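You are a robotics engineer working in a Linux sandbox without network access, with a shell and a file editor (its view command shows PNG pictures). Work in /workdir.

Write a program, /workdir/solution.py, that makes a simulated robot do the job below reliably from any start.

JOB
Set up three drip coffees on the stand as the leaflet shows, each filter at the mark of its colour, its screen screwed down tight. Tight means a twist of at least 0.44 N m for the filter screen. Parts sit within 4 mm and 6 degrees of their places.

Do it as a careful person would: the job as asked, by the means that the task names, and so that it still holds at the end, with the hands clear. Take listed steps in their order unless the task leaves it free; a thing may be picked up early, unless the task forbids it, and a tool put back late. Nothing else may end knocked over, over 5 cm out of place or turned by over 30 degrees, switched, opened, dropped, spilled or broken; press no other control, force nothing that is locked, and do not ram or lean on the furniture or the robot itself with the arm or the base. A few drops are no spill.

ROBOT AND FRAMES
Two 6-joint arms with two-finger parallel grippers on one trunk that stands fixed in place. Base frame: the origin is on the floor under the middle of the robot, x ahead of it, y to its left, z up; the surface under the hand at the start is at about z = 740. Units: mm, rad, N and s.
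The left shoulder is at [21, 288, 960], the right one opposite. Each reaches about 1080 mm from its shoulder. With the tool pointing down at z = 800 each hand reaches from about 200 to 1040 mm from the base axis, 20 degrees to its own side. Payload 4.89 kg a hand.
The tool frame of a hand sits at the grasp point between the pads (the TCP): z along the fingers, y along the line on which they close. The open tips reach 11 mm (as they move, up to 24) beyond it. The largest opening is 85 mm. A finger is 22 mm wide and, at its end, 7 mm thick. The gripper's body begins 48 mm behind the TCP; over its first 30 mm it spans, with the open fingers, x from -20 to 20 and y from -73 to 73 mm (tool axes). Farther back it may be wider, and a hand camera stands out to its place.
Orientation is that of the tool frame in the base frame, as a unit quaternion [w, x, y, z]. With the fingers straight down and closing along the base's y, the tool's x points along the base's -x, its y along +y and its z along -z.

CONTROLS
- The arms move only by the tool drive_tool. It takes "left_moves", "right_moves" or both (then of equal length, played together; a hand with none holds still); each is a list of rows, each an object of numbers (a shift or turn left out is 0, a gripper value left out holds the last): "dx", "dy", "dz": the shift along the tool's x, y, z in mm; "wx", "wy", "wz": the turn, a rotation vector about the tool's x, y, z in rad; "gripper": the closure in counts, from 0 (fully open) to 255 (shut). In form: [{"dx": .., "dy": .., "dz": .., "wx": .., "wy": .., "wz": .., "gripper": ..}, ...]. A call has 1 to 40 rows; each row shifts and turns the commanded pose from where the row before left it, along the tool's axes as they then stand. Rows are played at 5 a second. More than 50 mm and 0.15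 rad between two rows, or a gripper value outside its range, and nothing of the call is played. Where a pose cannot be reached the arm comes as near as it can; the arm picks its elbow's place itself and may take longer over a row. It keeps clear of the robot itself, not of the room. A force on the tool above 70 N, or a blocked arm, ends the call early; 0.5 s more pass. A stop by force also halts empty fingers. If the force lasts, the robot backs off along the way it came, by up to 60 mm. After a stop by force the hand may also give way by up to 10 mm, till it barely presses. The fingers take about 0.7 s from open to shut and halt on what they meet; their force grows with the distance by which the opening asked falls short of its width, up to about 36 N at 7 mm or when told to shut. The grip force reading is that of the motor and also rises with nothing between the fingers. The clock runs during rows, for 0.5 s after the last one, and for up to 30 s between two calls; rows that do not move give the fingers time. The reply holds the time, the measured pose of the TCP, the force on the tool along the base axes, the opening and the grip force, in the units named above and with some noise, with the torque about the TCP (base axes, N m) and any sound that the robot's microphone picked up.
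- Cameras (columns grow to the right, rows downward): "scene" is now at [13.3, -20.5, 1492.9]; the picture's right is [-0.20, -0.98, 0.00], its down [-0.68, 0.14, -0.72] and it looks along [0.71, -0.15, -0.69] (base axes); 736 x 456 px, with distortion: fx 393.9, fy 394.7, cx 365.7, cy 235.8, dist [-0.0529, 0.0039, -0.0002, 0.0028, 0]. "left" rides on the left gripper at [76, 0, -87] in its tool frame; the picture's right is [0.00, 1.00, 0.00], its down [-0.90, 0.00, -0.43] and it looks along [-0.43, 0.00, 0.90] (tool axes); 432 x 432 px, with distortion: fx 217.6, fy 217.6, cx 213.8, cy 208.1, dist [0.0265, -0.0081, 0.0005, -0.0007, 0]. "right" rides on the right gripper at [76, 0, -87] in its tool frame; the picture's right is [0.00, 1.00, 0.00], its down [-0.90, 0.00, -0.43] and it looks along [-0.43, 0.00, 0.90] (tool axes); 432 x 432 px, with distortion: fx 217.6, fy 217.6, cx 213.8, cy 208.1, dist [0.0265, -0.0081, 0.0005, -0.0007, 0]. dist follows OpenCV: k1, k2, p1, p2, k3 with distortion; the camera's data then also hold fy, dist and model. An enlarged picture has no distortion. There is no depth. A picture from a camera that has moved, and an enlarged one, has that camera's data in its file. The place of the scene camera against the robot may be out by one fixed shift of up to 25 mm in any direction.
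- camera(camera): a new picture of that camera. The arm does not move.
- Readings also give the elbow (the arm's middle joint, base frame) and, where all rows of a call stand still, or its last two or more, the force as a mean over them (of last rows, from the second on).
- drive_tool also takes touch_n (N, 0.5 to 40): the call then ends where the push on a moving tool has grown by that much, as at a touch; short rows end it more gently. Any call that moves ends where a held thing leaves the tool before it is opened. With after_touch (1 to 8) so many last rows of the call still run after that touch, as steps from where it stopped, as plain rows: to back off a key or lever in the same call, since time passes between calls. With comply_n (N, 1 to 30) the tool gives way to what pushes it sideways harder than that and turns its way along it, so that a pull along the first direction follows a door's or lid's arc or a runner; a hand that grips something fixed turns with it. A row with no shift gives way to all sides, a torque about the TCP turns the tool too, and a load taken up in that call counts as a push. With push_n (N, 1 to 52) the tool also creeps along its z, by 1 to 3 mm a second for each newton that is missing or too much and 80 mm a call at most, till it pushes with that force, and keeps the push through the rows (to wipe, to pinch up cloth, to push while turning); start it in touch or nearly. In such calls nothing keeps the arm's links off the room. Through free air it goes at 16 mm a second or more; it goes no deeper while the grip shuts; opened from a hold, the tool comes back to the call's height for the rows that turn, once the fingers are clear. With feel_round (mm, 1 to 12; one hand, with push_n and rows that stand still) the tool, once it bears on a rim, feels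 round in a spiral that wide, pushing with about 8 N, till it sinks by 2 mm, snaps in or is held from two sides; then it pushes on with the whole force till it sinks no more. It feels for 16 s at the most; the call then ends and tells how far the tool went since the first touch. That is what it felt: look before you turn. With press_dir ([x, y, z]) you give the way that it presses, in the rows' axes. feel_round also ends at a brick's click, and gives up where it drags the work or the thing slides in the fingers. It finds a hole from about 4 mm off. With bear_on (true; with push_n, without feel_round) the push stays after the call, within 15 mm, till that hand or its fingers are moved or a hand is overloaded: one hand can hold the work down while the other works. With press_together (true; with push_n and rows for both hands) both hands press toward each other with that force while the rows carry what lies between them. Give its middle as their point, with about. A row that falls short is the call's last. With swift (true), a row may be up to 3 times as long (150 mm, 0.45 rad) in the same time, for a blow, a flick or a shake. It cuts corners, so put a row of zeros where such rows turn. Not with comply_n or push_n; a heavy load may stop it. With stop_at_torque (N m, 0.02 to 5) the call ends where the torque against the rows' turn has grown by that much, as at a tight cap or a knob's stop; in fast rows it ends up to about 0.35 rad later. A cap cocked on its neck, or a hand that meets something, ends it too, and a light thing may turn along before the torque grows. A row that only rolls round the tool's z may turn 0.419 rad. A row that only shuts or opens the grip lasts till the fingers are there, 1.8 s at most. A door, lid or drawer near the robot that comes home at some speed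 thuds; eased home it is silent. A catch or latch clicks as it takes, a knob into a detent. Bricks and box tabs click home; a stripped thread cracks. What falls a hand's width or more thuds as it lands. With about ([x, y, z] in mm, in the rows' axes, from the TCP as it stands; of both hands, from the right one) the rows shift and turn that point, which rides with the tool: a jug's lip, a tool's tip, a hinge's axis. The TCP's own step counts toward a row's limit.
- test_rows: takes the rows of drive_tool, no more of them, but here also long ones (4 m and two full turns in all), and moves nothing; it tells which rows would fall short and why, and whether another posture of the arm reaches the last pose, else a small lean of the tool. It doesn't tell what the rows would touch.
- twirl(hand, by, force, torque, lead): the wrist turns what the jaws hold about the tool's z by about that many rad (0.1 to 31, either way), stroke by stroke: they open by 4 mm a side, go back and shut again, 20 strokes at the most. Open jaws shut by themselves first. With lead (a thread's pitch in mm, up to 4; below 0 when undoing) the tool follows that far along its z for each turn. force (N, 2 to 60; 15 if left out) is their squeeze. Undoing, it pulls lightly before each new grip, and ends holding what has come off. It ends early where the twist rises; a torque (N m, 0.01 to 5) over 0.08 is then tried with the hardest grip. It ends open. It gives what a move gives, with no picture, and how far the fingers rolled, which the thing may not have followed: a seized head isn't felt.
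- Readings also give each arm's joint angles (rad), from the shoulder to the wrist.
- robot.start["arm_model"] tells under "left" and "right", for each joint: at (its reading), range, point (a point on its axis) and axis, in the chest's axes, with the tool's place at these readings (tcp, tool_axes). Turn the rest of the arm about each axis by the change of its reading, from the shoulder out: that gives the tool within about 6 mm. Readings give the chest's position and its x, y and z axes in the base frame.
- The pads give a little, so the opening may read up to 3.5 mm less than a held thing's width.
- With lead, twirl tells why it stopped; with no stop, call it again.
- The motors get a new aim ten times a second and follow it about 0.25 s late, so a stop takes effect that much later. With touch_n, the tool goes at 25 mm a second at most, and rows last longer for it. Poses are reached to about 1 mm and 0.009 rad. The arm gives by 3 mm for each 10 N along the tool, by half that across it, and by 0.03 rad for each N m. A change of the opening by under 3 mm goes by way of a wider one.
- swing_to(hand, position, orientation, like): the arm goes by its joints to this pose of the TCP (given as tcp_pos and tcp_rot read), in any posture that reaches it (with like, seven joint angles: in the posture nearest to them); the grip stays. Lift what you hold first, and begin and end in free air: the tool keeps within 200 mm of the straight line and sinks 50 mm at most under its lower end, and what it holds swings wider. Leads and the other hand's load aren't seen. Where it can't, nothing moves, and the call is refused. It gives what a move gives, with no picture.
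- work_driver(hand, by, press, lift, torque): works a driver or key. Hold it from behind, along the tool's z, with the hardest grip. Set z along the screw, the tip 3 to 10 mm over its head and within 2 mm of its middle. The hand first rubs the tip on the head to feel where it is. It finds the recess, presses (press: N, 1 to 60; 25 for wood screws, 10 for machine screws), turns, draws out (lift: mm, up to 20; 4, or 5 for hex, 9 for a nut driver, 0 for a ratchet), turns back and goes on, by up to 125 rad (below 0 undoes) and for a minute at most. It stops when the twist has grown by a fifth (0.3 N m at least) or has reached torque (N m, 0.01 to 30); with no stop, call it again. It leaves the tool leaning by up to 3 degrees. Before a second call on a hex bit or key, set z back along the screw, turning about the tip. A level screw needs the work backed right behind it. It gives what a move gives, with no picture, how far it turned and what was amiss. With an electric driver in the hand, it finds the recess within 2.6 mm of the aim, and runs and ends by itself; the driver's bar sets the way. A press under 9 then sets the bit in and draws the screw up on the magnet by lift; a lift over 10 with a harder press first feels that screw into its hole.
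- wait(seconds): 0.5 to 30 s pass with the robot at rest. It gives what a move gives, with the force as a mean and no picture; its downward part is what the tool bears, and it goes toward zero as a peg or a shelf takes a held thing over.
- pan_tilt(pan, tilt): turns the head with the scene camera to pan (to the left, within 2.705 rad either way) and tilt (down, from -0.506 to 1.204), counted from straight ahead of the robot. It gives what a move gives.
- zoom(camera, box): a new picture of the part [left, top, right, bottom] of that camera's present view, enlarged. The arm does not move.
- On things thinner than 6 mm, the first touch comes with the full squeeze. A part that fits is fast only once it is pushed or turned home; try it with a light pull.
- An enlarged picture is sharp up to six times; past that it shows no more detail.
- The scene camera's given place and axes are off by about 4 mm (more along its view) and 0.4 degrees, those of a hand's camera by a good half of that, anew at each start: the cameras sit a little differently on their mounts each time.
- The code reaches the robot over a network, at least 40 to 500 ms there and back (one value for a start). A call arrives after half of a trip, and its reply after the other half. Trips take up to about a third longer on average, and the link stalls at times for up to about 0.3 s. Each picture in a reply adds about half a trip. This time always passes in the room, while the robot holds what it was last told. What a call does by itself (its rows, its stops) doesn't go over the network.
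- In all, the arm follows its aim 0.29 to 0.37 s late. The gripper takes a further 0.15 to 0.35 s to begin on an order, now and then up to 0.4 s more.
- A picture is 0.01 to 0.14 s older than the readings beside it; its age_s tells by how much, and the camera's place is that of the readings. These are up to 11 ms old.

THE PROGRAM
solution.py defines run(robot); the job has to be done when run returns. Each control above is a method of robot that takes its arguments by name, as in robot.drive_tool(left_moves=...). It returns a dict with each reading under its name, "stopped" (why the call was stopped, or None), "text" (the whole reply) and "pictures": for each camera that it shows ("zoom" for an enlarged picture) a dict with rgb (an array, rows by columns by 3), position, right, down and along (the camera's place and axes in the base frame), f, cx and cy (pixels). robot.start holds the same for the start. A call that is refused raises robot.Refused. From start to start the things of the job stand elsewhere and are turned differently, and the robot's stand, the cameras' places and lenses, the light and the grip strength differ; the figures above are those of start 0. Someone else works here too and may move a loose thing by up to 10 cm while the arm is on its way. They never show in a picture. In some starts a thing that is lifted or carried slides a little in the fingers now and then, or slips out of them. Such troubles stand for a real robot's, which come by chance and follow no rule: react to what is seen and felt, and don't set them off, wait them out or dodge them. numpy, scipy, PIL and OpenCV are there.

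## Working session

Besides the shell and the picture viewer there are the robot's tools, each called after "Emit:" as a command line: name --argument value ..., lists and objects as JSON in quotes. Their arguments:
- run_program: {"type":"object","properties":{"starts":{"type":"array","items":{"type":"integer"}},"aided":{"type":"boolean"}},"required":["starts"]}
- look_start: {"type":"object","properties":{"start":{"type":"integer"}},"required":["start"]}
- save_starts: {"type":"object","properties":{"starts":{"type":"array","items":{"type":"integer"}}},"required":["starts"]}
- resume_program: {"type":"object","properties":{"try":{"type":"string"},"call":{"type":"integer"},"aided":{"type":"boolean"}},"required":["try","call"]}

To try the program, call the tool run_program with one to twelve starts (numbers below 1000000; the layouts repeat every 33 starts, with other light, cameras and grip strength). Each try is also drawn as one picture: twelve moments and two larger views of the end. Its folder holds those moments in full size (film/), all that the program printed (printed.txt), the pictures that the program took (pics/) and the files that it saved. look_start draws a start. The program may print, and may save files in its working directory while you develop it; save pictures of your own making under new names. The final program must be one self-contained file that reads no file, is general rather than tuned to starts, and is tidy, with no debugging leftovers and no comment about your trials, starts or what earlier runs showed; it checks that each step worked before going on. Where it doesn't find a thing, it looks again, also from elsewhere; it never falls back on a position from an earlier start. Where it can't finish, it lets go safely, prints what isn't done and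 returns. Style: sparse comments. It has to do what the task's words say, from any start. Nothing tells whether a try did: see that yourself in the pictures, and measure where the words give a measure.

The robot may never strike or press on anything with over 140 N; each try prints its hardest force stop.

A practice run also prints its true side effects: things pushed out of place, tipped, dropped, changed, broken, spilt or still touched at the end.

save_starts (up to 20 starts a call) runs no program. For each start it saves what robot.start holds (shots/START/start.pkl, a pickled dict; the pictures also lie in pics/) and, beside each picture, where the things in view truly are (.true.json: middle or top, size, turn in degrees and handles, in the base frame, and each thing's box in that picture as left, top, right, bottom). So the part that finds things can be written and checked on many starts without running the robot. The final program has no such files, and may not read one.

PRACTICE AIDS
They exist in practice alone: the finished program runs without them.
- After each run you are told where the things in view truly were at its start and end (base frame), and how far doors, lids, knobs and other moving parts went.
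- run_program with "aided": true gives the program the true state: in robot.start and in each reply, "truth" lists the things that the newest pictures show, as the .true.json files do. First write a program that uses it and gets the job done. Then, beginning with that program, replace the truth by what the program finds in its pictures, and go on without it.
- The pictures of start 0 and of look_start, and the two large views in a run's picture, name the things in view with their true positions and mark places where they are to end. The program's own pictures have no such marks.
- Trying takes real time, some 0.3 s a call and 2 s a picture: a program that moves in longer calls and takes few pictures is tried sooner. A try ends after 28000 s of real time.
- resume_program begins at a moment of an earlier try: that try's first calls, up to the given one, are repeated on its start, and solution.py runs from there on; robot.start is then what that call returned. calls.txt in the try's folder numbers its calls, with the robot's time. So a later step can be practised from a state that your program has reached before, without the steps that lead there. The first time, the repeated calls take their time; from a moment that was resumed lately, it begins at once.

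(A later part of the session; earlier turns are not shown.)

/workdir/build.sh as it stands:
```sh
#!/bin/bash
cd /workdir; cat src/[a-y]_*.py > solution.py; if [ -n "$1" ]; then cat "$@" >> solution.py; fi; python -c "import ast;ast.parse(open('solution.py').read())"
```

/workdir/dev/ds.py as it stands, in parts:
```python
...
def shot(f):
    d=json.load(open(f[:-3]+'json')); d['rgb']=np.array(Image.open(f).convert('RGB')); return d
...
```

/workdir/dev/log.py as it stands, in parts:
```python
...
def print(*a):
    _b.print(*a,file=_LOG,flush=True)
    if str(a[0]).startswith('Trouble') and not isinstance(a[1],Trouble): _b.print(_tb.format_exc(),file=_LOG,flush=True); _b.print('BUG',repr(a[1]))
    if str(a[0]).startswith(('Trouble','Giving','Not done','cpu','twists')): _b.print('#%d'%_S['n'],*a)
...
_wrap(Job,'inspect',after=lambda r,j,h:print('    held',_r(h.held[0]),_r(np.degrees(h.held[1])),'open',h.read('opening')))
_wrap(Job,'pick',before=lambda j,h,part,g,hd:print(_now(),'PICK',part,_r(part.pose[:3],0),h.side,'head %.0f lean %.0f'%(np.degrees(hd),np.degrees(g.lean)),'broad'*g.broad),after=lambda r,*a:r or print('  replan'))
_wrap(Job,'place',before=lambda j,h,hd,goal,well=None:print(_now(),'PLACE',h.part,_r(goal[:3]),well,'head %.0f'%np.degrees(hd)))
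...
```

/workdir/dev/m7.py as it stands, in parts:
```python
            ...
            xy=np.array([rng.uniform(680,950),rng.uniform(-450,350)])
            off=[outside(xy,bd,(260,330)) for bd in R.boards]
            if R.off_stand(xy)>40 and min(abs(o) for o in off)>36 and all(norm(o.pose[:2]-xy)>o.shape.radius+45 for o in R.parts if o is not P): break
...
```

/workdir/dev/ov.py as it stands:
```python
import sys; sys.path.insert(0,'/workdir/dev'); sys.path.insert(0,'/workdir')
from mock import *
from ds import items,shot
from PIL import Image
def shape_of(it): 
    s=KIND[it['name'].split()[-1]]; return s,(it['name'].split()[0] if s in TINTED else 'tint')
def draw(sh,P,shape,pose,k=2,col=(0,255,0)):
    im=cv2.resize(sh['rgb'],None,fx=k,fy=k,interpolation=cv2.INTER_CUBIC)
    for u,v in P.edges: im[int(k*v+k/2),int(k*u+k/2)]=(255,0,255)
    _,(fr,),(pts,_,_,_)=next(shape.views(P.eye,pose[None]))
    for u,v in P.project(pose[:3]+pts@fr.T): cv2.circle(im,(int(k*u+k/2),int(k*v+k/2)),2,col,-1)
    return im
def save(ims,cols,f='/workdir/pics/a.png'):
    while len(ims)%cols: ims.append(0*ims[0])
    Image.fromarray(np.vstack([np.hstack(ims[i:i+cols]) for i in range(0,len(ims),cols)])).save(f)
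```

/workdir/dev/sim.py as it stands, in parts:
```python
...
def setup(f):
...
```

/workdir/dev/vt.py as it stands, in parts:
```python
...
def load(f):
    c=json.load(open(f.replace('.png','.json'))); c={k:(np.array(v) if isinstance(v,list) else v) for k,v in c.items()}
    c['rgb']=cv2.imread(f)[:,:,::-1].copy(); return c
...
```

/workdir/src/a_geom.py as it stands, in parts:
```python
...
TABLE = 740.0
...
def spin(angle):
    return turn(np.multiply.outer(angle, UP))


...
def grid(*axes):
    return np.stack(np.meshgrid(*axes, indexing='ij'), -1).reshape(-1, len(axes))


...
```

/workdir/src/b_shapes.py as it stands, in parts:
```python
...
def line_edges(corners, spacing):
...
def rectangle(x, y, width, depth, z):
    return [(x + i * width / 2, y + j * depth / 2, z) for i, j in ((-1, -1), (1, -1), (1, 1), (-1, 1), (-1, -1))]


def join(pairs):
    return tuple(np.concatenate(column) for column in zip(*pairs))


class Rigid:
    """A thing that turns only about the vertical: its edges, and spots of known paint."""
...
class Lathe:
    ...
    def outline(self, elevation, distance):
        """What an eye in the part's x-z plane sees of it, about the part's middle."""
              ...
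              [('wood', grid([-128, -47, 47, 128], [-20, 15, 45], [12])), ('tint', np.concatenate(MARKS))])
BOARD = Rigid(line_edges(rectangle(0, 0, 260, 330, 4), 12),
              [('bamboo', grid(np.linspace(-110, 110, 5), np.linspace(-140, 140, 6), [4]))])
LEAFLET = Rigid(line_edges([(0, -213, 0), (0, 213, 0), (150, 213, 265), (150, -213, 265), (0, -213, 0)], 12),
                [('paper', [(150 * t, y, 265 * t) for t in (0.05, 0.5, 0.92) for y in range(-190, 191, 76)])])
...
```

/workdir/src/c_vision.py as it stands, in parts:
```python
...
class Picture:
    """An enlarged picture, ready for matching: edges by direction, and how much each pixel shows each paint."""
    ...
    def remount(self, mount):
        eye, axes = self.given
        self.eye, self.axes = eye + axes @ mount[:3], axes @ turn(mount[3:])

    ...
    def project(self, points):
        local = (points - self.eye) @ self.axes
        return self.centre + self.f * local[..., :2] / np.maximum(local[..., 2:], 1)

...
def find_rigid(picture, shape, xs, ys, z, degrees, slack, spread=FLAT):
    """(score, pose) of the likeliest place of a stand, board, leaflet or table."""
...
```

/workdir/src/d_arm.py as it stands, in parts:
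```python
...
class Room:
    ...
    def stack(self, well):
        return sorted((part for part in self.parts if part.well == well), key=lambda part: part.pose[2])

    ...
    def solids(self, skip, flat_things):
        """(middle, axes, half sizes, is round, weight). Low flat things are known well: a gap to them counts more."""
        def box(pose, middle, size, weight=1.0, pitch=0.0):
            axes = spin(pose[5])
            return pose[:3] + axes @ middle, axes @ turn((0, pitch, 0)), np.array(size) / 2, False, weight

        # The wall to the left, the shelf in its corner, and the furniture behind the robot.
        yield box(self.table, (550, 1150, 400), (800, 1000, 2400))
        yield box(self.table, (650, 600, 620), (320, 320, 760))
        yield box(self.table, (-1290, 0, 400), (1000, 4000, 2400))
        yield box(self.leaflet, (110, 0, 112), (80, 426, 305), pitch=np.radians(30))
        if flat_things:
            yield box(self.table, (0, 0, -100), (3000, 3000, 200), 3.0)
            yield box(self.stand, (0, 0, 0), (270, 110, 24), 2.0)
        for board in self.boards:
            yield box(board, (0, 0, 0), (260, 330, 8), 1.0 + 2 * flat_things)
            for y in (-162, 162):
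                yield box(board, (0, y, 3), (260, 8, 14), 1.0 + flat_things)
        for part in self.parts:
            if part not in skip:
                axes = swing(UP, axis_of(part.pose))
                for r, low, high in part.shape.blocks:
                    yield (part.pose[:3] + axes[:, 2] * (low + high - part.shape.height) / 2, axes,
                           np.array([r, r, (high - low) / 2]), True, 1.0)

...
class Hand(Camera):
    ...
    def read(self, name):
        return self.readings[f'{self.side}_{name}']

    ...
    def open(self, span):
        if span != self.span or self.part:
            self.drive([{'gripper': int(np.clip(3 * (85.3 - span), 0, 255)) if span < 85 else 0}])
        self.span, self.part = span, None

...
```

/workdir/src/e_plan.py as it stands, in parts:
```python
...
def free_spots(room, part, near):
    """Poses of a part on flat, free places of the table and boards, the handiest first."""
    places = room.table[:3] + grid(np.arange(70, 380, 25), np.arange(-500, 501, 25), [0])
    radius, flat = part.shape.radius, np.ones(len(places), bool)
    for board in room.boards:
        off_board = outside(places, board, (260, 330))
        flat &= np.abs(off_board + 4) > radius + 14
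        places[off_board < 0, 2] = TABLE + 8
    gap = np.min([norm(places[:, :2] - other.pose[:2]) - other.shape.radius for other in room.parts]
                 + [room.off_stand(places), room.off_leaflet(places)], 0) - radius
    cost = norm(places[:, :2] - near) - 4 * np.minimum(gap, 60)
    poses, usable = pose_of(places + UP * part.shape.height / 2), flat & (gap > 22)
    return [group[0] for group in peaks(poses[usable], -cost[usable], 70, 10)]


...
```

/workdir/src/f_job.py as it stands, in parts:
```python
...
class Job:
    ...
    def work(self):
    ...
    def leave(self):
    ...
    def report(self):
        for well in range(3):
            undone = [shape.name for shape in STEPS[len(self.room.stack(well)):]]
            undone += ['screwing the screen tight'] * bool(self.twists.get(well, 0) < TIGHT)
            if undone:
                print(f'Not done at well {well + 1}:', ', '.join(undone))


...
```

```bash
cd /workdir; sed -i "s/'broad'\*g.broad/'broad'*bool(g.broad)/" dev/log.py; for s in 5 10 16; do echo == $s; head -28 runs/022_start$s/log.txt | cut -c1-260; done; cat runs/022_start5/calls.txt | sed -n 20,36p
```

```text
== 5
    6/  48 #7 stand [803.13 -76.63   2.38] ['red', 'gold', 'blue'] table [ 6.6611e+02 -6.8940e+01 -1.0000e-02] leaflet [1090.61, -57.66, -0.02] boards [[872.38, 239.36, -0.01], [866.45, -383.86, -0.02]] missing [] mount [0.  8.9 7.8]
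  truth []
  mount [ 0.81 -1.55  1.77] [0.21 0.12 0.07] stand [796.39 -75.07] 136.37 4 truth d=[ 0.4 -0.1  0. ] tilt 0
  mount [-1.17 -0.68  0.66] [ 0.18 -0.13  0.07] stand [796.57 -74.67] 136.24 4 truth d=[0.6 0.3 0. ] tilt 0
   72/ 120 #24 SEARCH
   72/ 120 #24 stand [796.48 -74.87   2.38] ['red', 'gold', 'blue'] table [ 6.5946e+02 -6.7180e+01 -1.0000e-02] leaflet [1083.97, -55.9, -0.02] boards [[865.74, 241.12, -0.01], [859.8, -382.1, -0.02]] missing [] mount [-1.8 13.3  2.8]
  truth []
  loose [('red lid', [815.0, -458.0, 763.0], 1), ('gold saucer', [961.0, 275.0, 754.0], 1), ('gold lid', [691.0, -328.0, 762.0], 0), ('gold cup', [945.0, -300.0, 769.0], 2), ('screen', [838.0, -315.0, 766.0], 0), ('screen', [905.0, -399.0, 766.0], 2), ('screen
   72/ 120 #24 BRING [796.48 -74.87 752.     0.     0.     2.38]
  stand_move 15 [  0.   -40.     0.     0.     0.     0.79] []
  #27 stand [796.09 -74.68 752.     0.     0.     2.38] truth d=[ 0.1  0.3 -0. ] tilt 0
    #29 feel right False short [-0.7 -0.7 -0.4] F [0.1, -0.1, -1.2]
    close right 43 False 0.0
Trouble: the stand is not where it was
  104/ 185 #39 stand [883.83 -55.34   2.47] ['red', 'gold', 'blue'] table [ 6.5946e+02 -6.7180e+01 -1.0000e-02] leaflet [1083.99, -56.11, -0.02] boards [[865.97, 249.36, -0.01], [859.75, -383.17, -0.02]] missing [] mount [-1.8 13.3  2.8]
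  truth []
  loose [('red lid', [815.0, -458.0, 763.0], 1), ('gold saucer', [961.0, 275.0, 755.0], 1), ('gold lid', [691.0, -328.0, 762.0], 1), ('gold cup', [946.0, -301.0, 769.0], 1), ('screen', [838.0, -315.0, 766.0], 0), ('screen', [905.0, -399.0, 766.0], 1), ('screen
  104/ 185 #39 SEARCH
  104/ 185 #39 stand [883.83 -55.34   2.47] ['red', 'gold', 'blue'] table [ 6.5946e+02 -6.7180e+01 -1.0000e-02] leaflet [1083.99, -56.11, -0.02] boards [[865.97, 249.36, -0.01], [859.75, -383.17, -0.02]] missing [] mount [-1.8 13.3  2.8]
  truth []
  loose [('red lid', [815.0, -458.0, 763.0], 1), ('gold saucer', [961.0, 275.0, 755.0], 1), ('gold lid', [691.0, -328.0, 762.0], 1), ('gold cup', [946.0, -301.0, 769.0], 1), ('screen', [838.0, -315.0, 766.0], 0), ('screen', [905.0, -399.0, 766.0], 1), ('screen
  104/ 185 #39 BRING [883.83 -55.34 752.     0.     0.     2.47]
  stand_move 15 [-90.   -50.     0.     0.     0.     0.79] []
  #41 stand [883.35 -54.8  752.     0.     0.     2.48] truth d=[0.4 0.2 0. ] tilt 0
    #43 feel right False short [-0.6  0.9 -0.1] F [0.8, -0.1, -0.3]
    close right 43 True 43.0
    #47 feel right True short [ 0.2 -0.1  5. ] F [-1.5, -1.5, -2.7]
  #50 stand [ 794.44 -105.54  752.      0.      0.     -3.03] truth d=[ 0.4  0.5 -0. ] tilt 0
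== 10
    6/  47 #7 stand [856.3  -37.96   3.41] ['red', 'gold', 'blue'] table [ 6.550e+02 -6.464e+01  1.000e-02] leaflet [1081.76, -51.25, 0.22] boards [[782.23, 228.52, 0.01], [858.98, -373.75, -0.01]] missing [] mount [0.  6.7 5.9]
  truth [('gold filter lid', [725.0, -503.0, 763.0], 14), ('blue filter cup', [1004.0, -370.0, 770.0], 13)]
  mount [-1.79 -2.49  0.95] [-0.23 -0.08  0.22] stand [859.74 -45.78] 194.98 4 truth d=[-0.3  0.2  0. ] tilt 0
  mount [ 1.65 -1.39  1.44] [-0.28  0.13  0.21] stand [859.2  -45.75] 194.92 4 truth d=[-0.8  0.3  0. ] tilt 0
   82/ 127 #26 SEARCH
   82/ 127 #26 stand [859.47 -45.77   3.4 ] ['red', 'gold', 'blue'] table [ 6.5817e+02 -7.2450e+01  1.0000e-02] leaflet [1084.93, -59.05, 0.22] boards [[785.41, 220.71, 0.01], [862.15, -381.55, -0.01]] missing [] mount [7.8 4.6 8.3]
  truth [('gold filter lid', [725.0, -503.0, 763.0], 14), ('blue filter cup', [1004.0, -370.0, 770.0], 13)]
  loose [('gold lid', [727.0, -504.0, 763.0], 13), ('blue lid', [718.0, -205.0, 763.0], 6), ('gold cup', [862.0, -289.0, 769.0], 1), ('glass', [822.0, 105.0, 781.0], 0), ('glass', [995.0, 255.0, 782.0], 1), ('glass', [942.0, 333.0, 781.0], 1), ('red lid', [696
   82/ 127 #26 BRING [859.47 -45.77 752.     0.     0.     3.4 ]
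  stand_move 15 [-70.   -50.     0.     0.     0.    -0.16] []
  #29 stand [859.91 -45.62 752.     0.     0.     3.4 ] truth d=[-0.1  0.4 -0. ] tilt 0
    #31 feel right False short [-0.5 -1.2 -1.9] F [1.0, -0.4, 0.7]
    close right 43 True 42.7
    #35 feel right True short [-0.5 -0.1  6.3] F [0.3, 0.2, -4.9]
  #38 stand [789.24 -95.14 752.     0.     0.     3.25] truth d=[ 0.2  0.9 -0. ] tilt 0
  115/ 176 #38 carry glass cost 6.3 0
Trouble: can't multiply sequence by non-int of type 'numpy.bool'
Traceback (most recent call last):
  File "solution.py", line 1715, in work
    if not self.advance():
           ~~~~~~~~~~~~^^
  File "solution.py", line 1667, in advance
    self.add_one(STEPS[min(depths)])
    ~~~~~~~~~~~~^^^^^^^^^^^^^^^^^^^^
  File "solution.py", line 1515, in add_one
    self.carry(part, plans, room.seat(shape, well), well)
    ~~~~~~~~~~^^^^^^^^^^^^^^^^^^^^^^^^^^^^^^^^^^^^^^^^^^^
  File "solution.py", line 1783, in g
== 16
    7/  51 #7 stand [885.72 -61.21   4.7 ] ['red', 'gold', 'blue'] table [662.37 -55.23   0.  ] leaflet [1037.2, -31.12, 0.04] boards [[868.94, 259.95, 0.0], [868.87, -384.47, -0.04]] missing [('screen', 'tint')] mount [0.  3.4 3. ]
  truth []
  mount [-1.41  0.75 -1.95] [ 0.01 -0.15 -0.09] stand [882.79 -71.75] 269.37 4 truth d=[-0.2 -0.8  0. ] tilt 0
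  mount [-2.45  2.02  1.6 ] [0.02 0.07 0.01] stand [882.83 -71.22] 269.39 4 truth d=[-0.2 -0.2  0. ] tilt 0
   94/ 139 #26 SEARCH
  108/ 160 #31 stand [882.81 -71.48   4.7 ] ['red', 'gold', 'blue'] table [659.45 -65.5    0.  ] leaflet [1034.29, -41.39, 0.04] boards [[866.03, 249.67, 0.0], [865.96, -394.75, -0.04]] missing [] mount [10.3  5.3  0.8]
  truth []
  loose [('screen', [703.0, -410.0, 764.0], 1), ('screen', [889.0, -368.0, 767.0], 0), ('gold saucer', [728.0, 59.0, 754.0], 7), ('red lid', [874.0, -500.0, 763.0], 1), ('gold lid', [798.0, -385.0, 763.0], 0), ('blue lid', [699.0, -116.0, 762.0], 2), ('red sau
  108/ 160 #31 BRING [882.81 -71.48 752.     0.     0.     4.7 ]
  stand_move 15 [-30.     0.     0.     0.     0.     0.16] []
  #35 stand [882.84 -71.13 752.     0.     0.     4.7 ] truth d=[-0.2 -0.1 -0. ] tilt 0
    #37 feel right False short [-0.6  0.2 -1.3] F [0.8, 0.1, 0.5]
    close right 43 True 42.8
    #41 feel right True short [ 0.4 -0.4  7.1] F [-0.4, -0.4, -3.2]
  #44 stand [853.26 -70.74 752.     0.     0.    -1.43] truth d=[ 0.3  0.3 -0. ] tilt 0
  133/ 196 #44 carry glass cost 7.3 2
Trouble: can't multiply sequence by non-int of type 'numpy.bool'
Traceback (most recent call last):
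  File "solution.py", line 1715, in work
    if not self.advance():
           ~~~~~~~~~~~~^^
  File "solution.py", line 1667, in advance
    self.add_one(STEPS[min(depths)])
    ~~~~~~~~~~~~^^^^^^^^^^^^^^^^^^^^
  File "solution.py", line 1515, in add_one
    self.carry(part, plans, room.seat(shape, well), well)
    ~~~~~~~~~~^^^^^^^^^^^^^^^^^^^^^^^^^^^^^^^^^^^^^^^^^^^
  File "solution.py", line 1783, in g
20 61.2 s zoom
21 64.4 s drive_tool
22 64.5 s zoom
23 71.9 s drive_tool
24 72.0 s zoom
25 87.5 s drive_tool
26 90.0 s drive_tool
27 90.1 s zoom
28 91.6 s drive_tool
29 93.3 s drive_tool
30 95.2 s drive_tool
31 96.8 s drive_tool
32 98.5 s drive_tool
33 98.6 s zoom
34 102.9 s drive_tool
35 104.0 s pan_tilt
36 104.1 s zoom
```

```bash
cd /workdir; cat > dev/t6.py <<'E'
import sys; sys.path.insert(0,'/workdir/dev')
from mock import *
from ds import shot
from ov import draw,save
d='runs/022_start10/'
r=pickle.load(open(d+'room.pkl','rb')); F=sorted(glob.glob(d+'pics/*_zoom.png'))
ims=[]
for f in F[1],F[3]:
    sh=shot(f); P=Picture(sh,r['head']); im=cv2.resize(sh['rgb'],None,fx=2,fy=2,interpolation=cv2.INTER_CUBIC)
    for b in r['boards']+[np.array([870,221,744,0,0,.01])]:
        for u,v in P.project(b[:3]+BOARD.outline[0]@spin(b[5]).T): cv2.circle(im,(int(2*u+1),int(2*v+1)),1,(0,0,255),-1)
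    ims.append(im[200:900])
save(ims,1)
E
python dev/t6.py
```

```text
(no output)
```

View /workdir/pics/a.png

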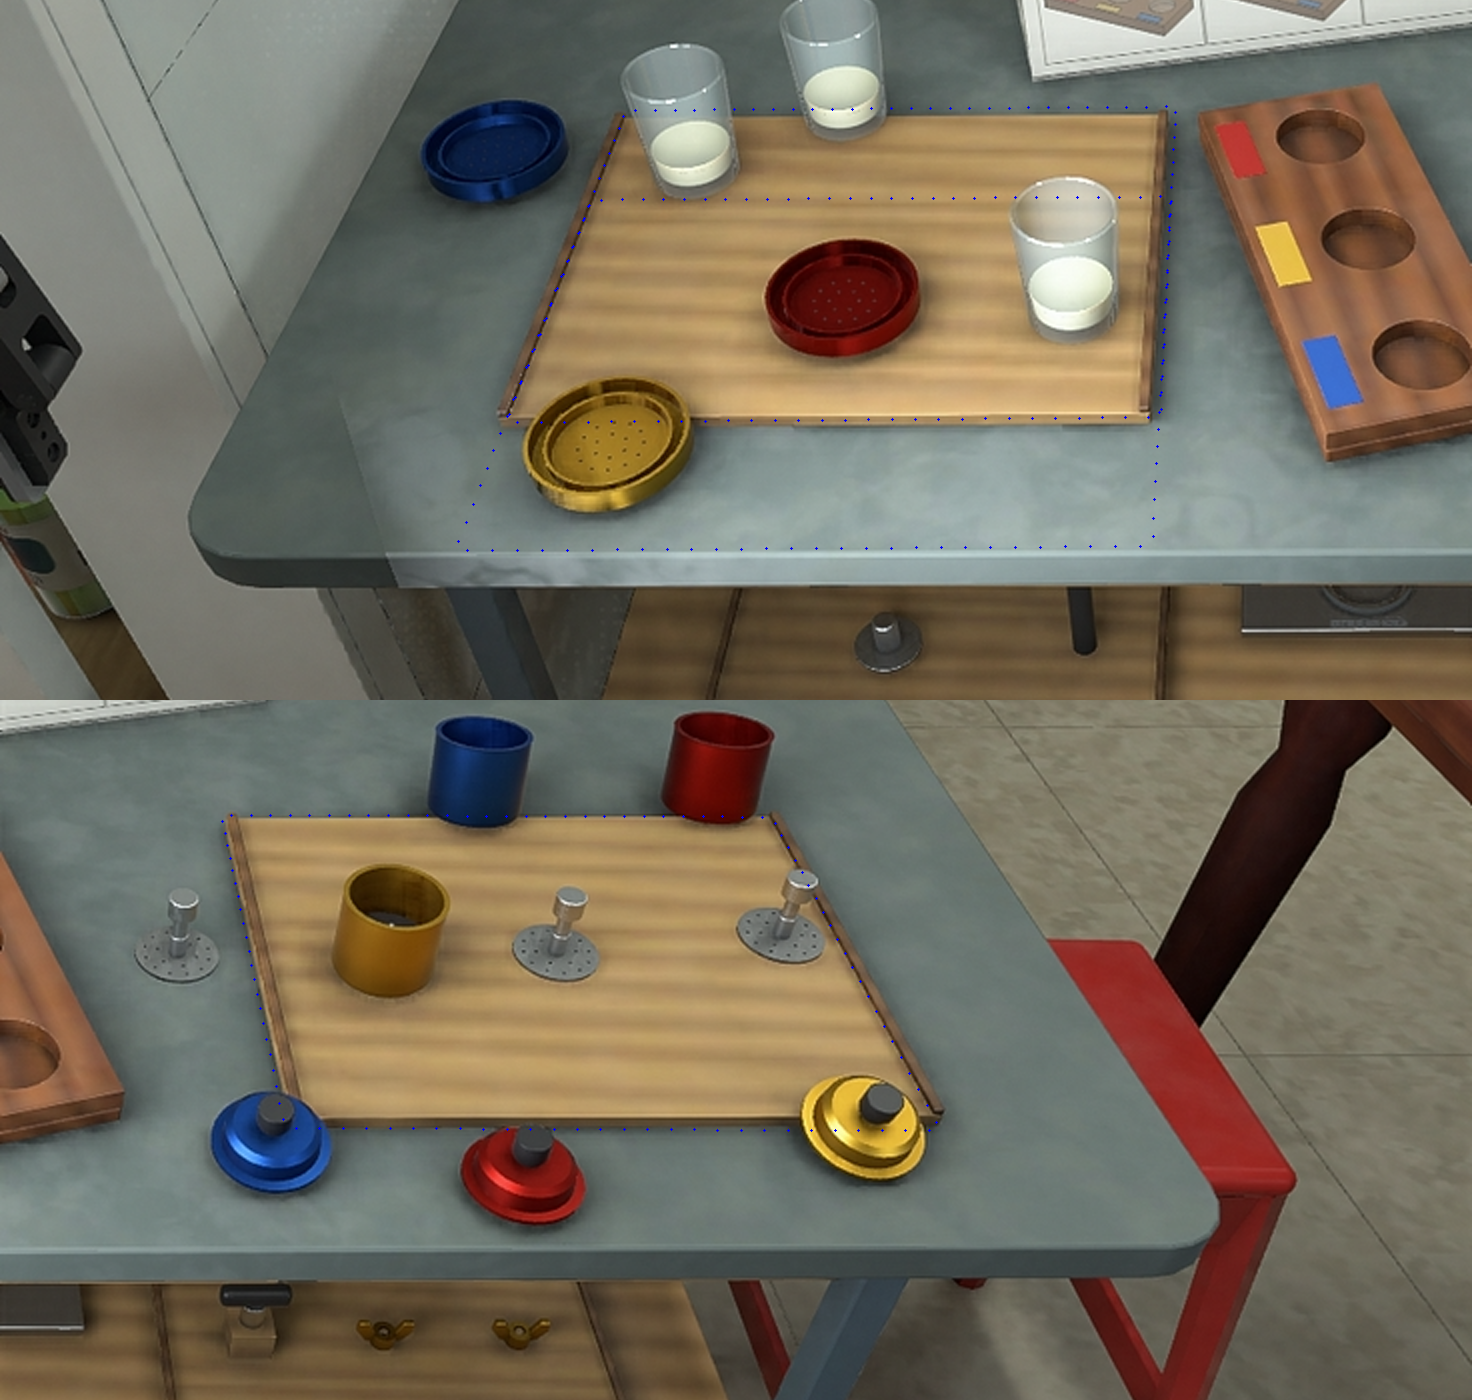

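```bash
cd /workdir; cat > dev/t7.py <<'E'
import sys; sys.path.insert(0,'/workdir/dev')
from mock import *
from ds import shot
from ov import draw,save
d='runs/022_start10/'
r=pickle.load(open(d+'room.pkl','rb')); F=sorted(glob.glob(d+'pics/*_zoom.png'))
ims=[]
for f,c in (F[1],(868,225)),(F[3],(865,-385)):
    sh=shot(f); P=Picture(sh,r['head'])
    X,Y=np.meshgrid(np.arange(150,-150,-.5),np.arange(185,-185,-.5),indexing='ij')
    uv=P.project(np.stack([c[0]+X,c[1]+Y,748+0*X],-1)).astype(np.float32)
    im=cv2.remap(sh['rgb'],uv[...,0],uv[...,1],cv2.INTER_CUBIC)
    for k in range(-180,181,10): cv2.line(im,(int(2*(185-k)),290),(int(2*(185-k)),300+10*(k%50==0)),(0,0,255))
    for k in range(-150,151,10): cv2.line(im,(360,int(2*(150-k))),(370+10*(k%50==0),int(2*(150-k))),(0,0,255))
    ims.append(im)
save(ims,2)
E
python dev/t7.py
```

```text
(no output)
```

View /workdir/pics/a.png

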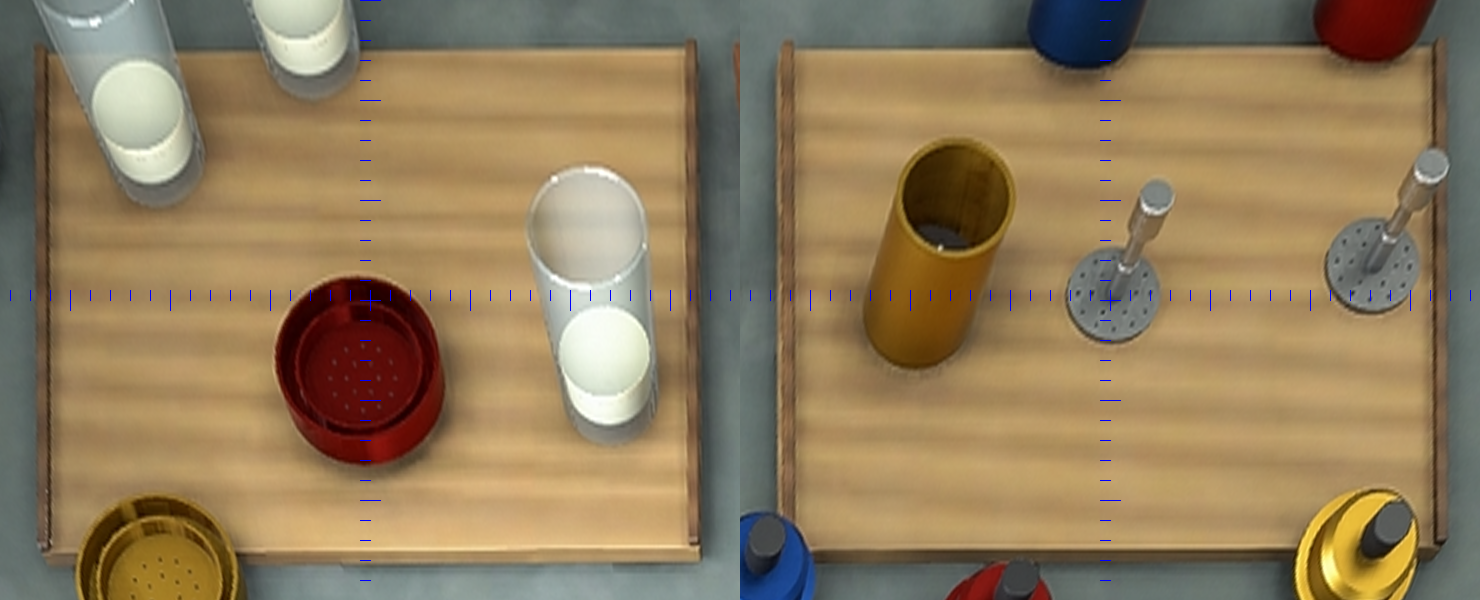

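```bash
cd /workdir; python - <<'E'
def sub(f,a,b,n=1):
    s=open(f).read(); assert s.count(a)==n,(f,a,s.count(a)); open(f,'w').write(s.replace(a,b))
s=open('src/b_shapes.py').read()
a=s.index("BOARD = Rigid"); b=s.index("LEAFLET = ")
s=s[:a]+'''BOARD = Rigid([edge for depth, z in ((318, 6), (330, 6)) for edge in line_edges(rectangle(0, 0, 250, depth, z), 12)
               if abs(edge[1][0, 0]) > 0.5]
              + [edge for x, z in ((125, 4), (-125, 4), (-125, -4))
                 for edge in line_edges([(x, -159, z), (x, 159, z)], 12)],
              [('bamboo', grid([-115, -60, 60, 115], np.linspace(-145, 145, 6), [4])),
               ('steel', grid([-145, 145], np.linspace(-145, 145, 6), [-4]))])
'''+s[b:]
open('src/b_shapes.py','w').write(s)
sub('src/d_arm.py',"(260, 330, 8)","(250, 330, 8)")
sub('src/d_arm.py',"box(board, (0, y, 3), (260, 8, 14), 1.0 + flat_things)","box(board, (0, y, 2), (250, 8, 12), 1.0 + flat_things)")
sub('src/e_plan.py',"(260, 330)","(250, 330)")
E
sed -i 's/(260,330)/(250,330)/' dev/m7.py
cat > dev/t8.py <<'E'
import sys; sys.path.insert(0,'/workdir/dev')
from mock import *
from ds import shot
for d in sys.argv[1:]:
    r=pickle.load(open(d+'/room.pkl','rb')); out=[]
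    for f in sorted(glob.glob(d+'/pics/*_zoom.png')):
        sh=shot(f)
        if sh['rgb'].shape[1]<700 or sh['f']>1100 or len(out)>2: continue
        P=Picture(sh); P.remount(r['head'] if 'head' in r else np.r_[r['shift']@P.axes,0,0,0]); t=time.time()
        B=[find_rigid(P, BOARD, np.arange(560, 1100, 8), r['table'][1] + side * np.arange(80, 480, 8), TABLE + 4,np.arange(-45, 46, 3), 7.0) for side in (1, -1)]
        out.append(' '.join('%.2f (%.0f %.0f %.0f)'%(s,p[0]-r['table'][0],p[1]-r['table'][1],np.degrees(p[5])) for s,p in B))
    print(d[5:],' | '.join(out),flush=True)
E
export OMP_NUM_THREADS=1 OPENBLAS_NUM_THREADS=1; python dev/t8.py runs/022_* runs/018_start{0,1,2,4} > /tmp/a.txt & python dev/t8.py runs/018_start{5,6,7,8,9,10,11,16}; wait; cat /tmp/a.txt
```

```text
018_start5 0.52 (212 313 0) 0.59 (204 -318 -1) | 0.65 (210 312 -0) 0.09 (68 -79 -44) | 0.30 (210 312 -0) 0.37 (203 -319 -0)
018_start6 0.59 (225 313 -0) 0.59 (219 -319 -0) | 0.71 (224 312 -0) 0.06 (508 -76 -8) | 0.31 (224 312 -0) 0.29 (218 -320 -0)
018_start7 0.50 (224 315 -0) 0.58 (222 -316 -0) | 0.49 (223 310 0) 0.03 (275 -77 -30) | 0.27 (224 310 -0) 0.26 (222 -321 -0)
018_start8 0.46 (226 314 -0) 0.57 (238 -325 -2) | 0.60 (224 310 -0) 0.02 (485 -80 -19) | 0.36 (224 310 -0) 0.25 (237 -326 -3)
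018_start9 0.58 (208 314 0) 0.56 (205 -316 -0) | 0.66 (208 314 0) 0.04 (275 -83 -27) | 0.33 (209 314 -0) 0.35 (205 -317 -0)
018_start10 0.49 (211 298 0) 0.58 (209 -313 0) | 0.64 (209 298 0) 0.07 (212 -79 11) | 0.38 (210 299 0) 0.40 (208 -313 0)
018_start11 0.47 (208 314 0) 0.62 (206 -317 0) | 0.67 (207 314 -0) 0.04 (499 -101 -5) | 0.44 (206 313 0) 0.27 (287 -94 -1)
018_start16 0.50 (209 313 -0) 0.70 (210 -328 -2) | 0.60 (208 311 -0) 0.05 (272 -78 -27) | 0.30 (209 311 -1) 0.35 (209 -330 -2)
022_start10 0.52 (210 298 1) 0.62 (209 -314 0) | 0.65 (210 299 0) 0.07 (218 -81 12) | 0.31 (210 287 1) 0.40 (208 -313 0)
022_start16 0.50 (209 313 -1) 0.71 (210 -328 -2) | 0.59 (208 311 -0) 0.04 (281 -82 -28) | 0.29 (209 311 -0) 0.35 (209 -330 -2)
022_start5 0.52 (210 312 -1) 0.59 (204 -318 -1) | 0.64 (209 312 -1) 0.09 (68 -79 -44) | 0.31 (209 312 -1) 0.39 (203 -319 -1)
018_start0 0.53 (193 319 -6) 0.61 (206 -316 -0) | 0.65 (193 321 -6) 0.04 (502 -95 -1) | 0.35 (193 321 -6) 0.29 (205 -291 -0)
018_start1 0.51 (226 307 1) 0.60 (215 -315 1) | 0.67 (223 308 -0) 0.08 (231 -73 -47) | 0.31 (223 302 0) 0.32 (215 -319 1)
018_start2 0.41 (207 315 -0) 0.64 (206 -315 0) | 0.59 (206 309 -0) 0.01 (403 -81 -34) | 0.47 (206 309 -0) 0.20 (301 -98 0)
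018_start4 0.68 (226 313 0) 0.52 (221 -318 -0) | 0.80 (224 312 -0) 0.03 (468 -96 -5) | 0.47 (224 306 -0) 0.16 (302 -77 -4)
```

```bash
cd /workdir; ./build.sh dev/log.py; cat > /tmp/mocklog.py <<'E'
import sys; sys.path.insert(0,'/workdir/dev')
import os; os.chdir('/tmp')
import mock
exec(compile(open('/workdir/dev/log.py').read(),'log','exec'),mock.__dict__)
import sim
b,j=sim.setup('/workdir/runs/018_start0/room.pkl'); j.work(); j.leave(); j.report()
E
python /tmp/mocklog.py; grep -c . /tmp/log.txt; grep -n BUG /tmp/log.txt | head
```

```text
#0 twists {2: 0.56, 1: 0.56, 0: 0.56}
114
```

Emit:
run_program --starts '[5,10,16,2,13,7]' --aided true

```text
start 5: the program ran to its end; ended at 1541 s after 835 calls; force stops 0; side effects: none; picture: runs/023_start5/film.png
truly, at the start (base frame, mm): coffee stand middle [796.0, -75.0, 752.0], turned 137.0 degrees; milk glass middle [757.0, 456.0, 776.0], turned -117.0 degrees; red drip saucer middle [815.0, 245.0, 757.0], turned -90.0 degrees; red filter cup middle [908.0, -489.0, 773.0], turned -96.0 degrees; red filter lid middle [815.0, -456.0, 766.0], turned -7.0 degrees; milk glass middle [899.0, 458.0, 776.0], turned -57.0 degrees; gold drip saucer middle [952.0, 274.0, 757.0], turned -120.0 degrees; gold filter cup middle [940.0, -297.0, 773.0], turned 102.0 degrees; gold filter lid middle [697.0, -331.0, 758.0], turned 68.0 degrees; milk glass middle [917.0, 162.0, 784.0], turned 125.0 degrees; blue drip saucer middle [704.0, 279.0, 750.0], turned -51.0 degrees; blue filter cup middle [707.0, -536.0, 765.0], turned 130.0 degrees; blue filter lid middle [1047.0, -377.0, 758.0], turned 7.0 degrees; filter screen middle [837.0, -314.0, 769.0], turned 162.0 degrees; filter screen middle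 [904.0, -397.0, 769.0], turned 141.0 degrees; filter screen middle [897.0, -573.0, 761.0], turned 109.0 degrees
truly, at the end (base frame, mm): coffee stand middle [797.0, -114.0, 752.0], turned -178.0 degrees; milk glass middle [892.0, -118.0, 788.0], turned -149.0 degrees; red drip saucer middle [893.0, -118.0, 827.0], turned -109.0 degrees; red filter cup middle [804.0, -267.0, 773.0], turned -85.0 degrees; red filter lid middle [804.0, -393.0, 766.0], turned 6.0 degrees; milk glass middle [797.0, -121.0, 788.0], turned -101.0 degrees; gold drip saucer middle [797.0, -121.0, 827.0], turned -156.0 degrees; gold filter cup middle [798.0, -120.0, 852.0], turned 112.0 degrees; gold filter lid middle [697.0, -331.0, 758.0], turned 68.0 degrees; milk glass middle [704.0, -125.0, 788.0], turned 102.0 degrees; blue drip saucer middle [705.0, -126.0, 827.0], turned -61.0 degrees; blue filter cup middle [705.0, -127.0, 852.0], turned 148.0 degrees; blue filter lid middle [1047.0, -377.0, 758.0], turned 7.0 degrees; filter screen middle [804.0, -267.0, 787.0], turned 151.0 degrees; filter screen middle [798.0, -120.0, 866.0], turned 161.0 degrees; filter screen middle [705.0, -127.0, 866.0], turned 137.0 degrees
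#119 Trouble: the left hand was stopped
#678 Trouble: the red cup does not sit right
solution.py:279: RuntimeWarning: overflow encountered in multiply
  gap[:] = np.minimum(self.FINE * cv2.distanceTransform(blank, cv2.DIST_L2, 5), 255)
BUG IndexError('index 0 is out of bounds for axis 0 with size 0')
#787 Trouble: index 0 is out of bounds for axis 0 with size 0
BUG IndexError('index 0 is out of bounds for axis 0 with size 0')
#795 Trouble: index 0 is out of bounds for axis 0 with size 0
#804 Trouble: there is no room to move the screen
#810 Trouble: there is no room to move the screen
#815 Trouble: there is no room to move the screen
#820 Trouble: there is no room to move the screen
#825 Trouble: there is no room to move the screen
#830 Trouble: there is no room to move the screen
#835 Trouble: there is no room to move the screen
#835 Giving up.
#835 Not done at well 1: cup, screen, lid, screwing the screen tight
#835 Not done at well 2: lid
#835 Not done at well 3: lid
#835 twists {1: 0.57, 2: 0.51}
#835 cpu 404 s, real 3129 s, robot 1540 s, peak 283 MB

start 10: the program ran to its end; ended at 902 s after 500 calls; force stops 0; side effects: none; picture: runs/023_start10/film.png
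truly, at the start (base frame, mm): coffee stand middle [860.0, -46.0, 752.0], turned -165.0 degrees; milk glass middle [940.0, 330.0, 784.0], turned -90.0 degrees; red drip saucer middle [820.0, 225.0, 757.0], turned -90.0 degrees; red filter cup middle [1008.0, -513.0, 770.0], turned 79.0 degrees; red filter lid middle [699.0, -327.0, 758.0], turned 87.0 degrees; milk glass middle [993.0, 253.0, 784.0], turned 18.0 degrees; gold drip saucer middle [722.0, 327.0, 750.0], turned -172.0 degrees; gold filter cup middle [855.0, -287.0, 773.0], turned 10.0 degrees; gold filter lid middle [725.0, -503.0, 763.0], turned 88.0 degrees; milk glass middle [819.0, 104.0, 784.0], turned -86.0 degrees; blue drip saucer middle [957.0, 451.0, 749.0], turned 13.0 degrees; blue filter cup middle [1004.0, -370.0, 770.0], turned 156.0 degrees; blue filter lid middle [719.0, -206.0, 761.0], turned 37.0 degrees; filter screen middle [874.0, -178.0, 761.0], turned -169.0 degrees; filter screen middle [865.0, -385.0, 769.0], turned -90.0 degrees; filter screen middle [879.0, -514.0, 769.0], turned -96.0 degrees
truly, at the end (base frame, mm): coffee stand middle [789.0, -97.0, 752.0], turned -174.0 degrees; milk glass middle [883.0, -95.0, 788.0], turned -119.0 degrees; red drip saucer middle [882.0, -95.0, 827.0], turned -91.0 degrees; red filter cup middle [881.0, -96.0, 852.0], turned 112.0 degrees; milk glass middle [696.0, -114.0, 788.0], turned 2.0 degrees; gold drip saucer middle [792.0, -104.0, 827.0], turned 37.0 degrees; gold filter cup middle [793.0, -104.0, 852.0], turned 25.0 degrees; milk glass middle [791.0, -104.0, 788.0], turned -102.0 degrees; blue drip saucer middle [696.0, -116.0, 827.0], turned -32.0 degrees; blue filter cup middle [695.0, -116.0, 852.0], turned -173.0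 degrees; blue filter lid middle [719.0, -206.0, 761.0], turned 37.0 degrees; filter screen middle [874.0, -178.0, 761.0], turned -169.0 degrees; filter screen middle [881.0, -96.0, 867.0], turned -51.0 degrees; leaflet middle [1176.0, -41.0, 873.0], turned -79.0 degrees; bamboo board middle [915.0, 166.0, 746.0], turned -94.0 degrees; bamboo board middle [865.0, -385.0, 746.0], turned -90.0 degrees
#492 Trouble: no free way for the left hand
#493 Trouble: no free way for the left hand
#494 Trouble: no free way for the left hand
#495 Trouble: no free way for the left hand
#496 Trouble: no free way for the left hand
#497 Trouble: no free way for the left hand
#498 Trouble: no free way for the left hand
#498 Giving up.
#499 Trouble: no free way for the left hand
#500 Trouble: no free way for the left hand
#500 Not done at well 1: lid, screwing the screen tight
#500 Not done at well 2: screen, lid, screwing the screen tight
#500 Not done at well 3: screen, lid, screwing the screen tight
#500 twists {}
#500 cpu 80 s, real 1474 s, robot 902 s, peak 205 MB

start 16: the program ran to its end; ended at 1206 s after 586 calls; force stops 0; side effects: none; picture: runs/023_start16/film.png
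truly, at the start (base frame, mm): coffee stand middle [883.0, -71.0, 752.0], turned -91.0 degrees; milk glass middle [935.0, 155.0, 784.0], turned 91.0 degrees; red drip saucer middle [778.0, 238.0, 757.0], turned -91.0 degrees; red filter cup middle [789.0, -282.0, 773.0], turned 169.0 degrees; red filter lid middle [872.0, -500.0, 766.0], turned -84.0 degrees; milk glass middle [946.0, 284.0, 784.0], turned 120.0 degrees; gold drip saucer middle [729.0, 59.0, 752.0], turned 93.0 degrees; gold filter cup middle [954.0, -270.0, 773.0], turned -96.0 degrees; gold filter lid middle [796.0, -386.0, 766.0], turned -6.0 degrees; milk glass middle [1048.0, 282.0, 776.0], turned 82.0 degrees; blue drip saucer middle [820.0, 374.0, 757.0], turned 164.0 degrees; blue filter cup middle [976.0, -474.0, 773.0], turned -27.0 degrees; blue filter lid middle [703.0, -117.0, 758.0], turned -51.0 degrees; filter screen middle [870.0, -301.0, 769.0], turned 178.0 degrees; filter screen middle [888.0, -369.0, 769.0], turned 172.0 degrees; filter screen middle [703.0, -409.0, 761.0], turned 107.0 degrees
truly, at the end (base frame, mm): coffee stand middle [854.0, -71.0, 752.0], turned -82.0 degrees; milk glass middle [876.0, -164.0, 788.0], turned 76.0 degrees; red drip saucer middle [849.0, 25.0, 827.0], turned -108.0 degrees; red filter cup middle [851.0, 26.0, 852.0], turned -177.0 degrees; red filter lid middle [872.0, -500.0, 766.0], turned -84.0 degrees; milk glass middle [862.0, -72.0, 788.0], turned 105.0 degrees; gold drip saucer middle [862.0, -73.0, 827.0], turned 2.0 degrees; gold filter cup middle [862.0, -74.0, 852.0], turned -80.0 degrees; gold filter lid middle [796.0, -386.0, 766.0], turned -6.0 degrees; milk glass middle [849.0, 24.0, 788.0], turned 49.0 degrees; blue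 drip saucer middle [875.0, -164.0, 827.0], turned 137.0 degrees; blue filter cup middle [875.0, -165.0, 852.0], turned -12.0 degrees; blue filter lid middle [703.0, -117.0, 758.0], turned -51.0 degrees; filter screen middle [862.0, -74.0, 871.0], turned -167.0 degrees; filter screen middle [888.0, -369.0, 769.0], turned 172.0 degrees; filter screen middle [851.0, 26.0, 866.0], turned 145.0 degrees
#470 Trouble: the fingers missed the gold cup
#490 Trouble: the fingers missed the gold cup
#510 Trouble: the fingers missed the gold cup
#531 Trouble: the fingers missed the gold cup
#550 Trouble: the fingers missed the gold cup
#565 Trouble: the fingers missed the gold cup
#585 Trouble: the fingers missed the gold cup
#585 Giving up.
#586 Not done at well 1: lid
#586 Not done at well 2: lid, screwing the screen tight
#586 Not done at well 3: screen, lid, screwing the screen tight
#586 twists {0: 0.56}
#586 cpu 136 s, real 1892 s, robot 1206 s, peak 271 MB

start 2: the program ran to its end; ended at 859 s after 406 calls; force stops 0; side effects: none; picture: runs/023_start2/film.png
truly, at the start (base frame, mm): coffee stand middle [825.0, -170.0, 752.0], turned -90.0 degrees; milk glass middle [896.0, 45.0, 784.0], turned 120.0 degrees; red drip saucer middle [654.0, 115.0, 750.0], turned -101.0 degrees; red filter cup middle [1054.0, -660.0, 765.0], turned -1.0 degrees; red filter lid middle [637.0, -512.0, 758.0], turned 38.0 degrees; milk glass middle [1053.0, 185.0, 776.0], turned -151.0 degrees; gold drip saucer middle [793.0, 139.0, 757.0], turned -71.0 degrees; gold filter cup middle [693.0, -95.0, 765.0], turned -103.0 degrees; gold filter lid middle [1014.0, -452.0, 758.0], turned -21.0 degrees; milk glass middle [671.0, 254.0, 780.0], turned 163.0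 degrees; blue drip saucer middle [915.0, 333.0, 752.0], turned 12.0 degrees; blue filter cup middle [665.0, -628.0, 769.0], turned -135.0 degrees; blue filter lid middle [693.0, -357.0, 766.0], turned -77.0 degrees; filter screen middle [889.0, -350.0, 769.0], turned 154.0 degrees; filter screen middle [799.0, -521.0, 769.0], turned -170.0 degrees; filter screen middle [791.0, -596.0, 769.0], turned -85.0 degrees
truly, at the end (base frame, mm): coffee stand middle [820.0, -164.0, 752.0], turned -91.0 degrees; milk glass middle [828.0, -71.0, 788.0], turned 120.0 degrees; red drip saucer middle [829.0, -72.0, 827.0], turned -130.0 degrees; red filter cup middle [829.0, -71.0, 852.0], turned 59.0 degrees; red filter lid middle [637.0, -512.0, 758.0], turned 38.0 degrees; milk glass middle [825.0, -258.0, 788.0], turned 178.0 degrees; gold drip saucer middle [829.0, -164.0, 827.0], turned -87.0 degrees; gold filter cup middle [830.0, -164.0, 852.0], turned -118.0 degrees; gold filter lid middle [1014.0, -452.0, 758.0], turned -21.0 degrees; milk glass middle [828.0, -165.0, 788.0], turned 134.0 degrees; blue drip saucer middle [826.0, -257.0, 827.0], turned -33.0 degrees; blue filter cup middle [827.0, -257.0, 852.0], turned -106.0 degrees; blue filter lid middle [693.0, -357.0, 766.0], turned -77.0 degrees; filter screen middle [889.0, -350.0, 769.0], turned 154.0 degrees; filter screen middle [829.0, -71.0, 871.0], turned -140.0 degrees; filter screen middle [791.0, -596.0, 769.0], turned -85.0 degrees
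#36 Trouble: the stand is not where it was
#315 Trouble: the left hand was stopped
#330 Trouble: the left hand was stopped
#344 Trouble: the left hand was stopped
#360 Trouble: the left hand was stopped
#376 Trouble: the left hand was stopped
#390 Trouble: the left hand was stopped
#405 Trouble: the left hand was stopped
#405 Giving up.
#406 Not done at well 1: lid, screwing the screen tight
#406 Not done at well 2: screen, lid, screwing the screen tight
#406 Not done at well 3: screen, lid, screwing the screen tight
#406 twists {}
#406 cpu 146 s, real 1195 s, robot 859 s, peak 267 MB

start 13: the program ran to its end; ended at 1374 s after 608 calls; force stops 0; side effects: none; picture: runs/023_start13/film.png
truly, at the start (base frame, mm): coffee stand middle [784.0, -104.0, 752.0], turned -13.0 degrees; milk glass middle [936.0, 306.0, 784.0], turned -69.0 degrees; red drip saucer middle [725.0, 416.0, 749.0], turned 98.0 degrees; red filter cup middle [835.0, -242.0, 765.0], turned 68.0 degrees; red filter lid middle [1078.0, -510.0, 758.0], turned -178.0 degrees; milk glass middle [961.0, 147.0, 780.0], turned -49.0 degrees; gold drip saucer middle [694.0, 103.0, 757.0], turned -119.0 degrees; gold filter cup middle [901.0, -330.0, 773.0], turned -90.0 degrees; gold filter lid middle [904.0, -480.0, 766.0], turned -70.0 degrees; milk glass middle [832.0, 85.0, 784.0], turned -124.0 degrees; blue drip saucer middle [813.0, 284.0, 757.0], turned 14.0 degrees; blue filter cup middle [645.0, -339.0, 765.0], turned -83.0 degrees; blue filter lid middle [632.0, -452.0, 758.0], turned 132.0 degrees; filter screen middle [730.0, -314.0, 769.0], turned 66.0 degrees; filter screen middle [795.0, -426.0, 769.0], turned 178.0 degrees; filter screen middle [828.0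, -508.0, 769.0], turned 100.0 degrees
truly, at the end (base frame, mm): coffee stand middle [784.0, -103.0, 752.0], turned 5.0 degrees; milk glass middle [877.0, -86.0, 788.0], turned -99.0 degrees; red drip saucer middle [690.0, -103.0, 827.0], turned 52.0 degrees; red filter cup middle [690.0, -104.0, 852.0], turned 82.0 degrees; red filter lid middle [690.0, -105.0, 889.0], turned -147.0 degrees; milk glass middle [691.0, -103.0, 788.0], turned -63.0 degrees; gold drip saucer middle [784.0, -94.0, 827.0], turned -121.0 degrees; gold filter cup middle [784.0, -95.0, 852.0], turned -78.0 degrees; gold filter lid middle [784.0, -96.0, 889.0], turned -42.0 degrees; milk glass middle [784.0, -94.0, 788.0], turned -142.0 degrees; blue drip saucer middle [877.0, -88.0, 827.0], turned -2.0 degrees; blue filter cup middle [877.0, -88.0, 852.0], turned -69.0 degrees; blue filter lid middle [876.0, -87.0, 889.0], turned 163.0 degrees; filter screen middle [877.0, -88.0, 866.0], turned 80.0 degrees
#608 twists {2: 0.61, 1: 0.57, 0: 0.6}
#608 cpu 106 s, real 2477 s, robot 1374 s, peak 227 MB

start 7: the program ran to its end; ended at 869 s after 441 calls; force stops 0; side effects: none; picture: runs/023_start7/film.png
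truly, at the start (base frame, mm): coffee stand middle [875.0, -70.0, 752.0], turned -90.0 degrees; milk glass middle [853.0, 136.0, 784.0], turned -115.0 degrees; red drip saucer middle [957.0, 164.0, 757.0], turned -109.0 degrees; red filter cup middle [1055.0, -509.0, 765.0], turned 136.0 degrees; red filter lid middle [960.0, -461.0, 766.0], turned -81.0 degrees; milk glass middle [969.0, 448.0, 776.0], turned 175.0 degrees; gold drip saucer middle [712.0, 135.0, 750.0], turned -10.0 degrees; gold filter cup middle [894.0, -349.0, 773.0], turned -176.0 degrees; gold filter lid middle [728.0, -289.0, 763.0], turned 179.0 degrees; milk glass middle [748.0, -103.0, 776.0], turned -62.0 degrees; blue drip saucer middle [715.0, 357.0, 750.0], turned -10.0 degrees; blue filter cup middle [1055.0, -391.0, 765.0], turned 95.0 degrees; blue filter lid middle [745.0, -370.0, 766.0], turned -80.0 degrees; filter screen middle [856.0, -253.0, 769.0], turned 73.0 degrees; filter screen middle [873.0, -426.0, 769.0], turned 78.0 degrees; filter screen middle [695.0, -464.0, 761.0], turned 54.0 degrees
truly, at the end (base frame, mm): coffee stand middle [856.0, -69.0, 752.0], turned -81.0 degrees; milk glass middle [865.0, -68.0, 788.0], turned -131.0 degrees; red drip saucer middle [851.0, 24.0, 827.0], turned -125.0 degrees; red filter cup middle [851.0, 24.0, 852.0], turned -179.0 degrees; red filter lid middle [960.0, -461.0, 766.0], turned -81.0 degrees; milk glass middle [877.0, -160.0, 788.0], turned 130.0 degrees; gold drip saucer middle [866.0, -69.0, 827.0], turned -69.0 degrees; gold filter cup middle [867.0, -69.0, 852.0], turned -162.0 degrees; gold filter lid middle [728.0, -289.0, 763.0], turned 179.0 degrees; milk glass middle [850.0, 24.0, 788.0], turned -46.0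 degrees; blue drip saucer middle [879.0, -161.0, 827.0], turned -43.0 degrees; blue filter cup middle [879.0, -161.0, 852.0], turned 110.0 degrees; blue filter lid middle [745.0, -370.0, 766.0], turned -80.0 degrees; filter screen middle [856.0, -253.0, 769.0], turned 73.0 degrees; filter screen middle [873.0, -426.0, 769.0], turned 78.0 degrees; filter screen middle [851.0, 24.0, 871.0], turned 83.0 degrees
#322 Trouble: the fingers missed the red cup
#340 Trouble: the fingers missed the red cup
#359 Trouble: the fingers missed the red cup
#381 Trouble: the fingers missed the red cup
#397 Trouble: the fingers missed the red cup
#418 Trouble: the fingers missed the red cup
#440 Trouble: the fingers missed the red cup
#440 Giving up.
#441 Not done at well 1: lid, screwing the screen tight
#441 Not done at well 2: screen, lid, screwing the screen tight
#441 Not done at well 3: screen, lid, screwing the screen tight
#441 twists {}
#441 cpu 143 s, real 1240 s, robot 869 s, peak 272 MB
```

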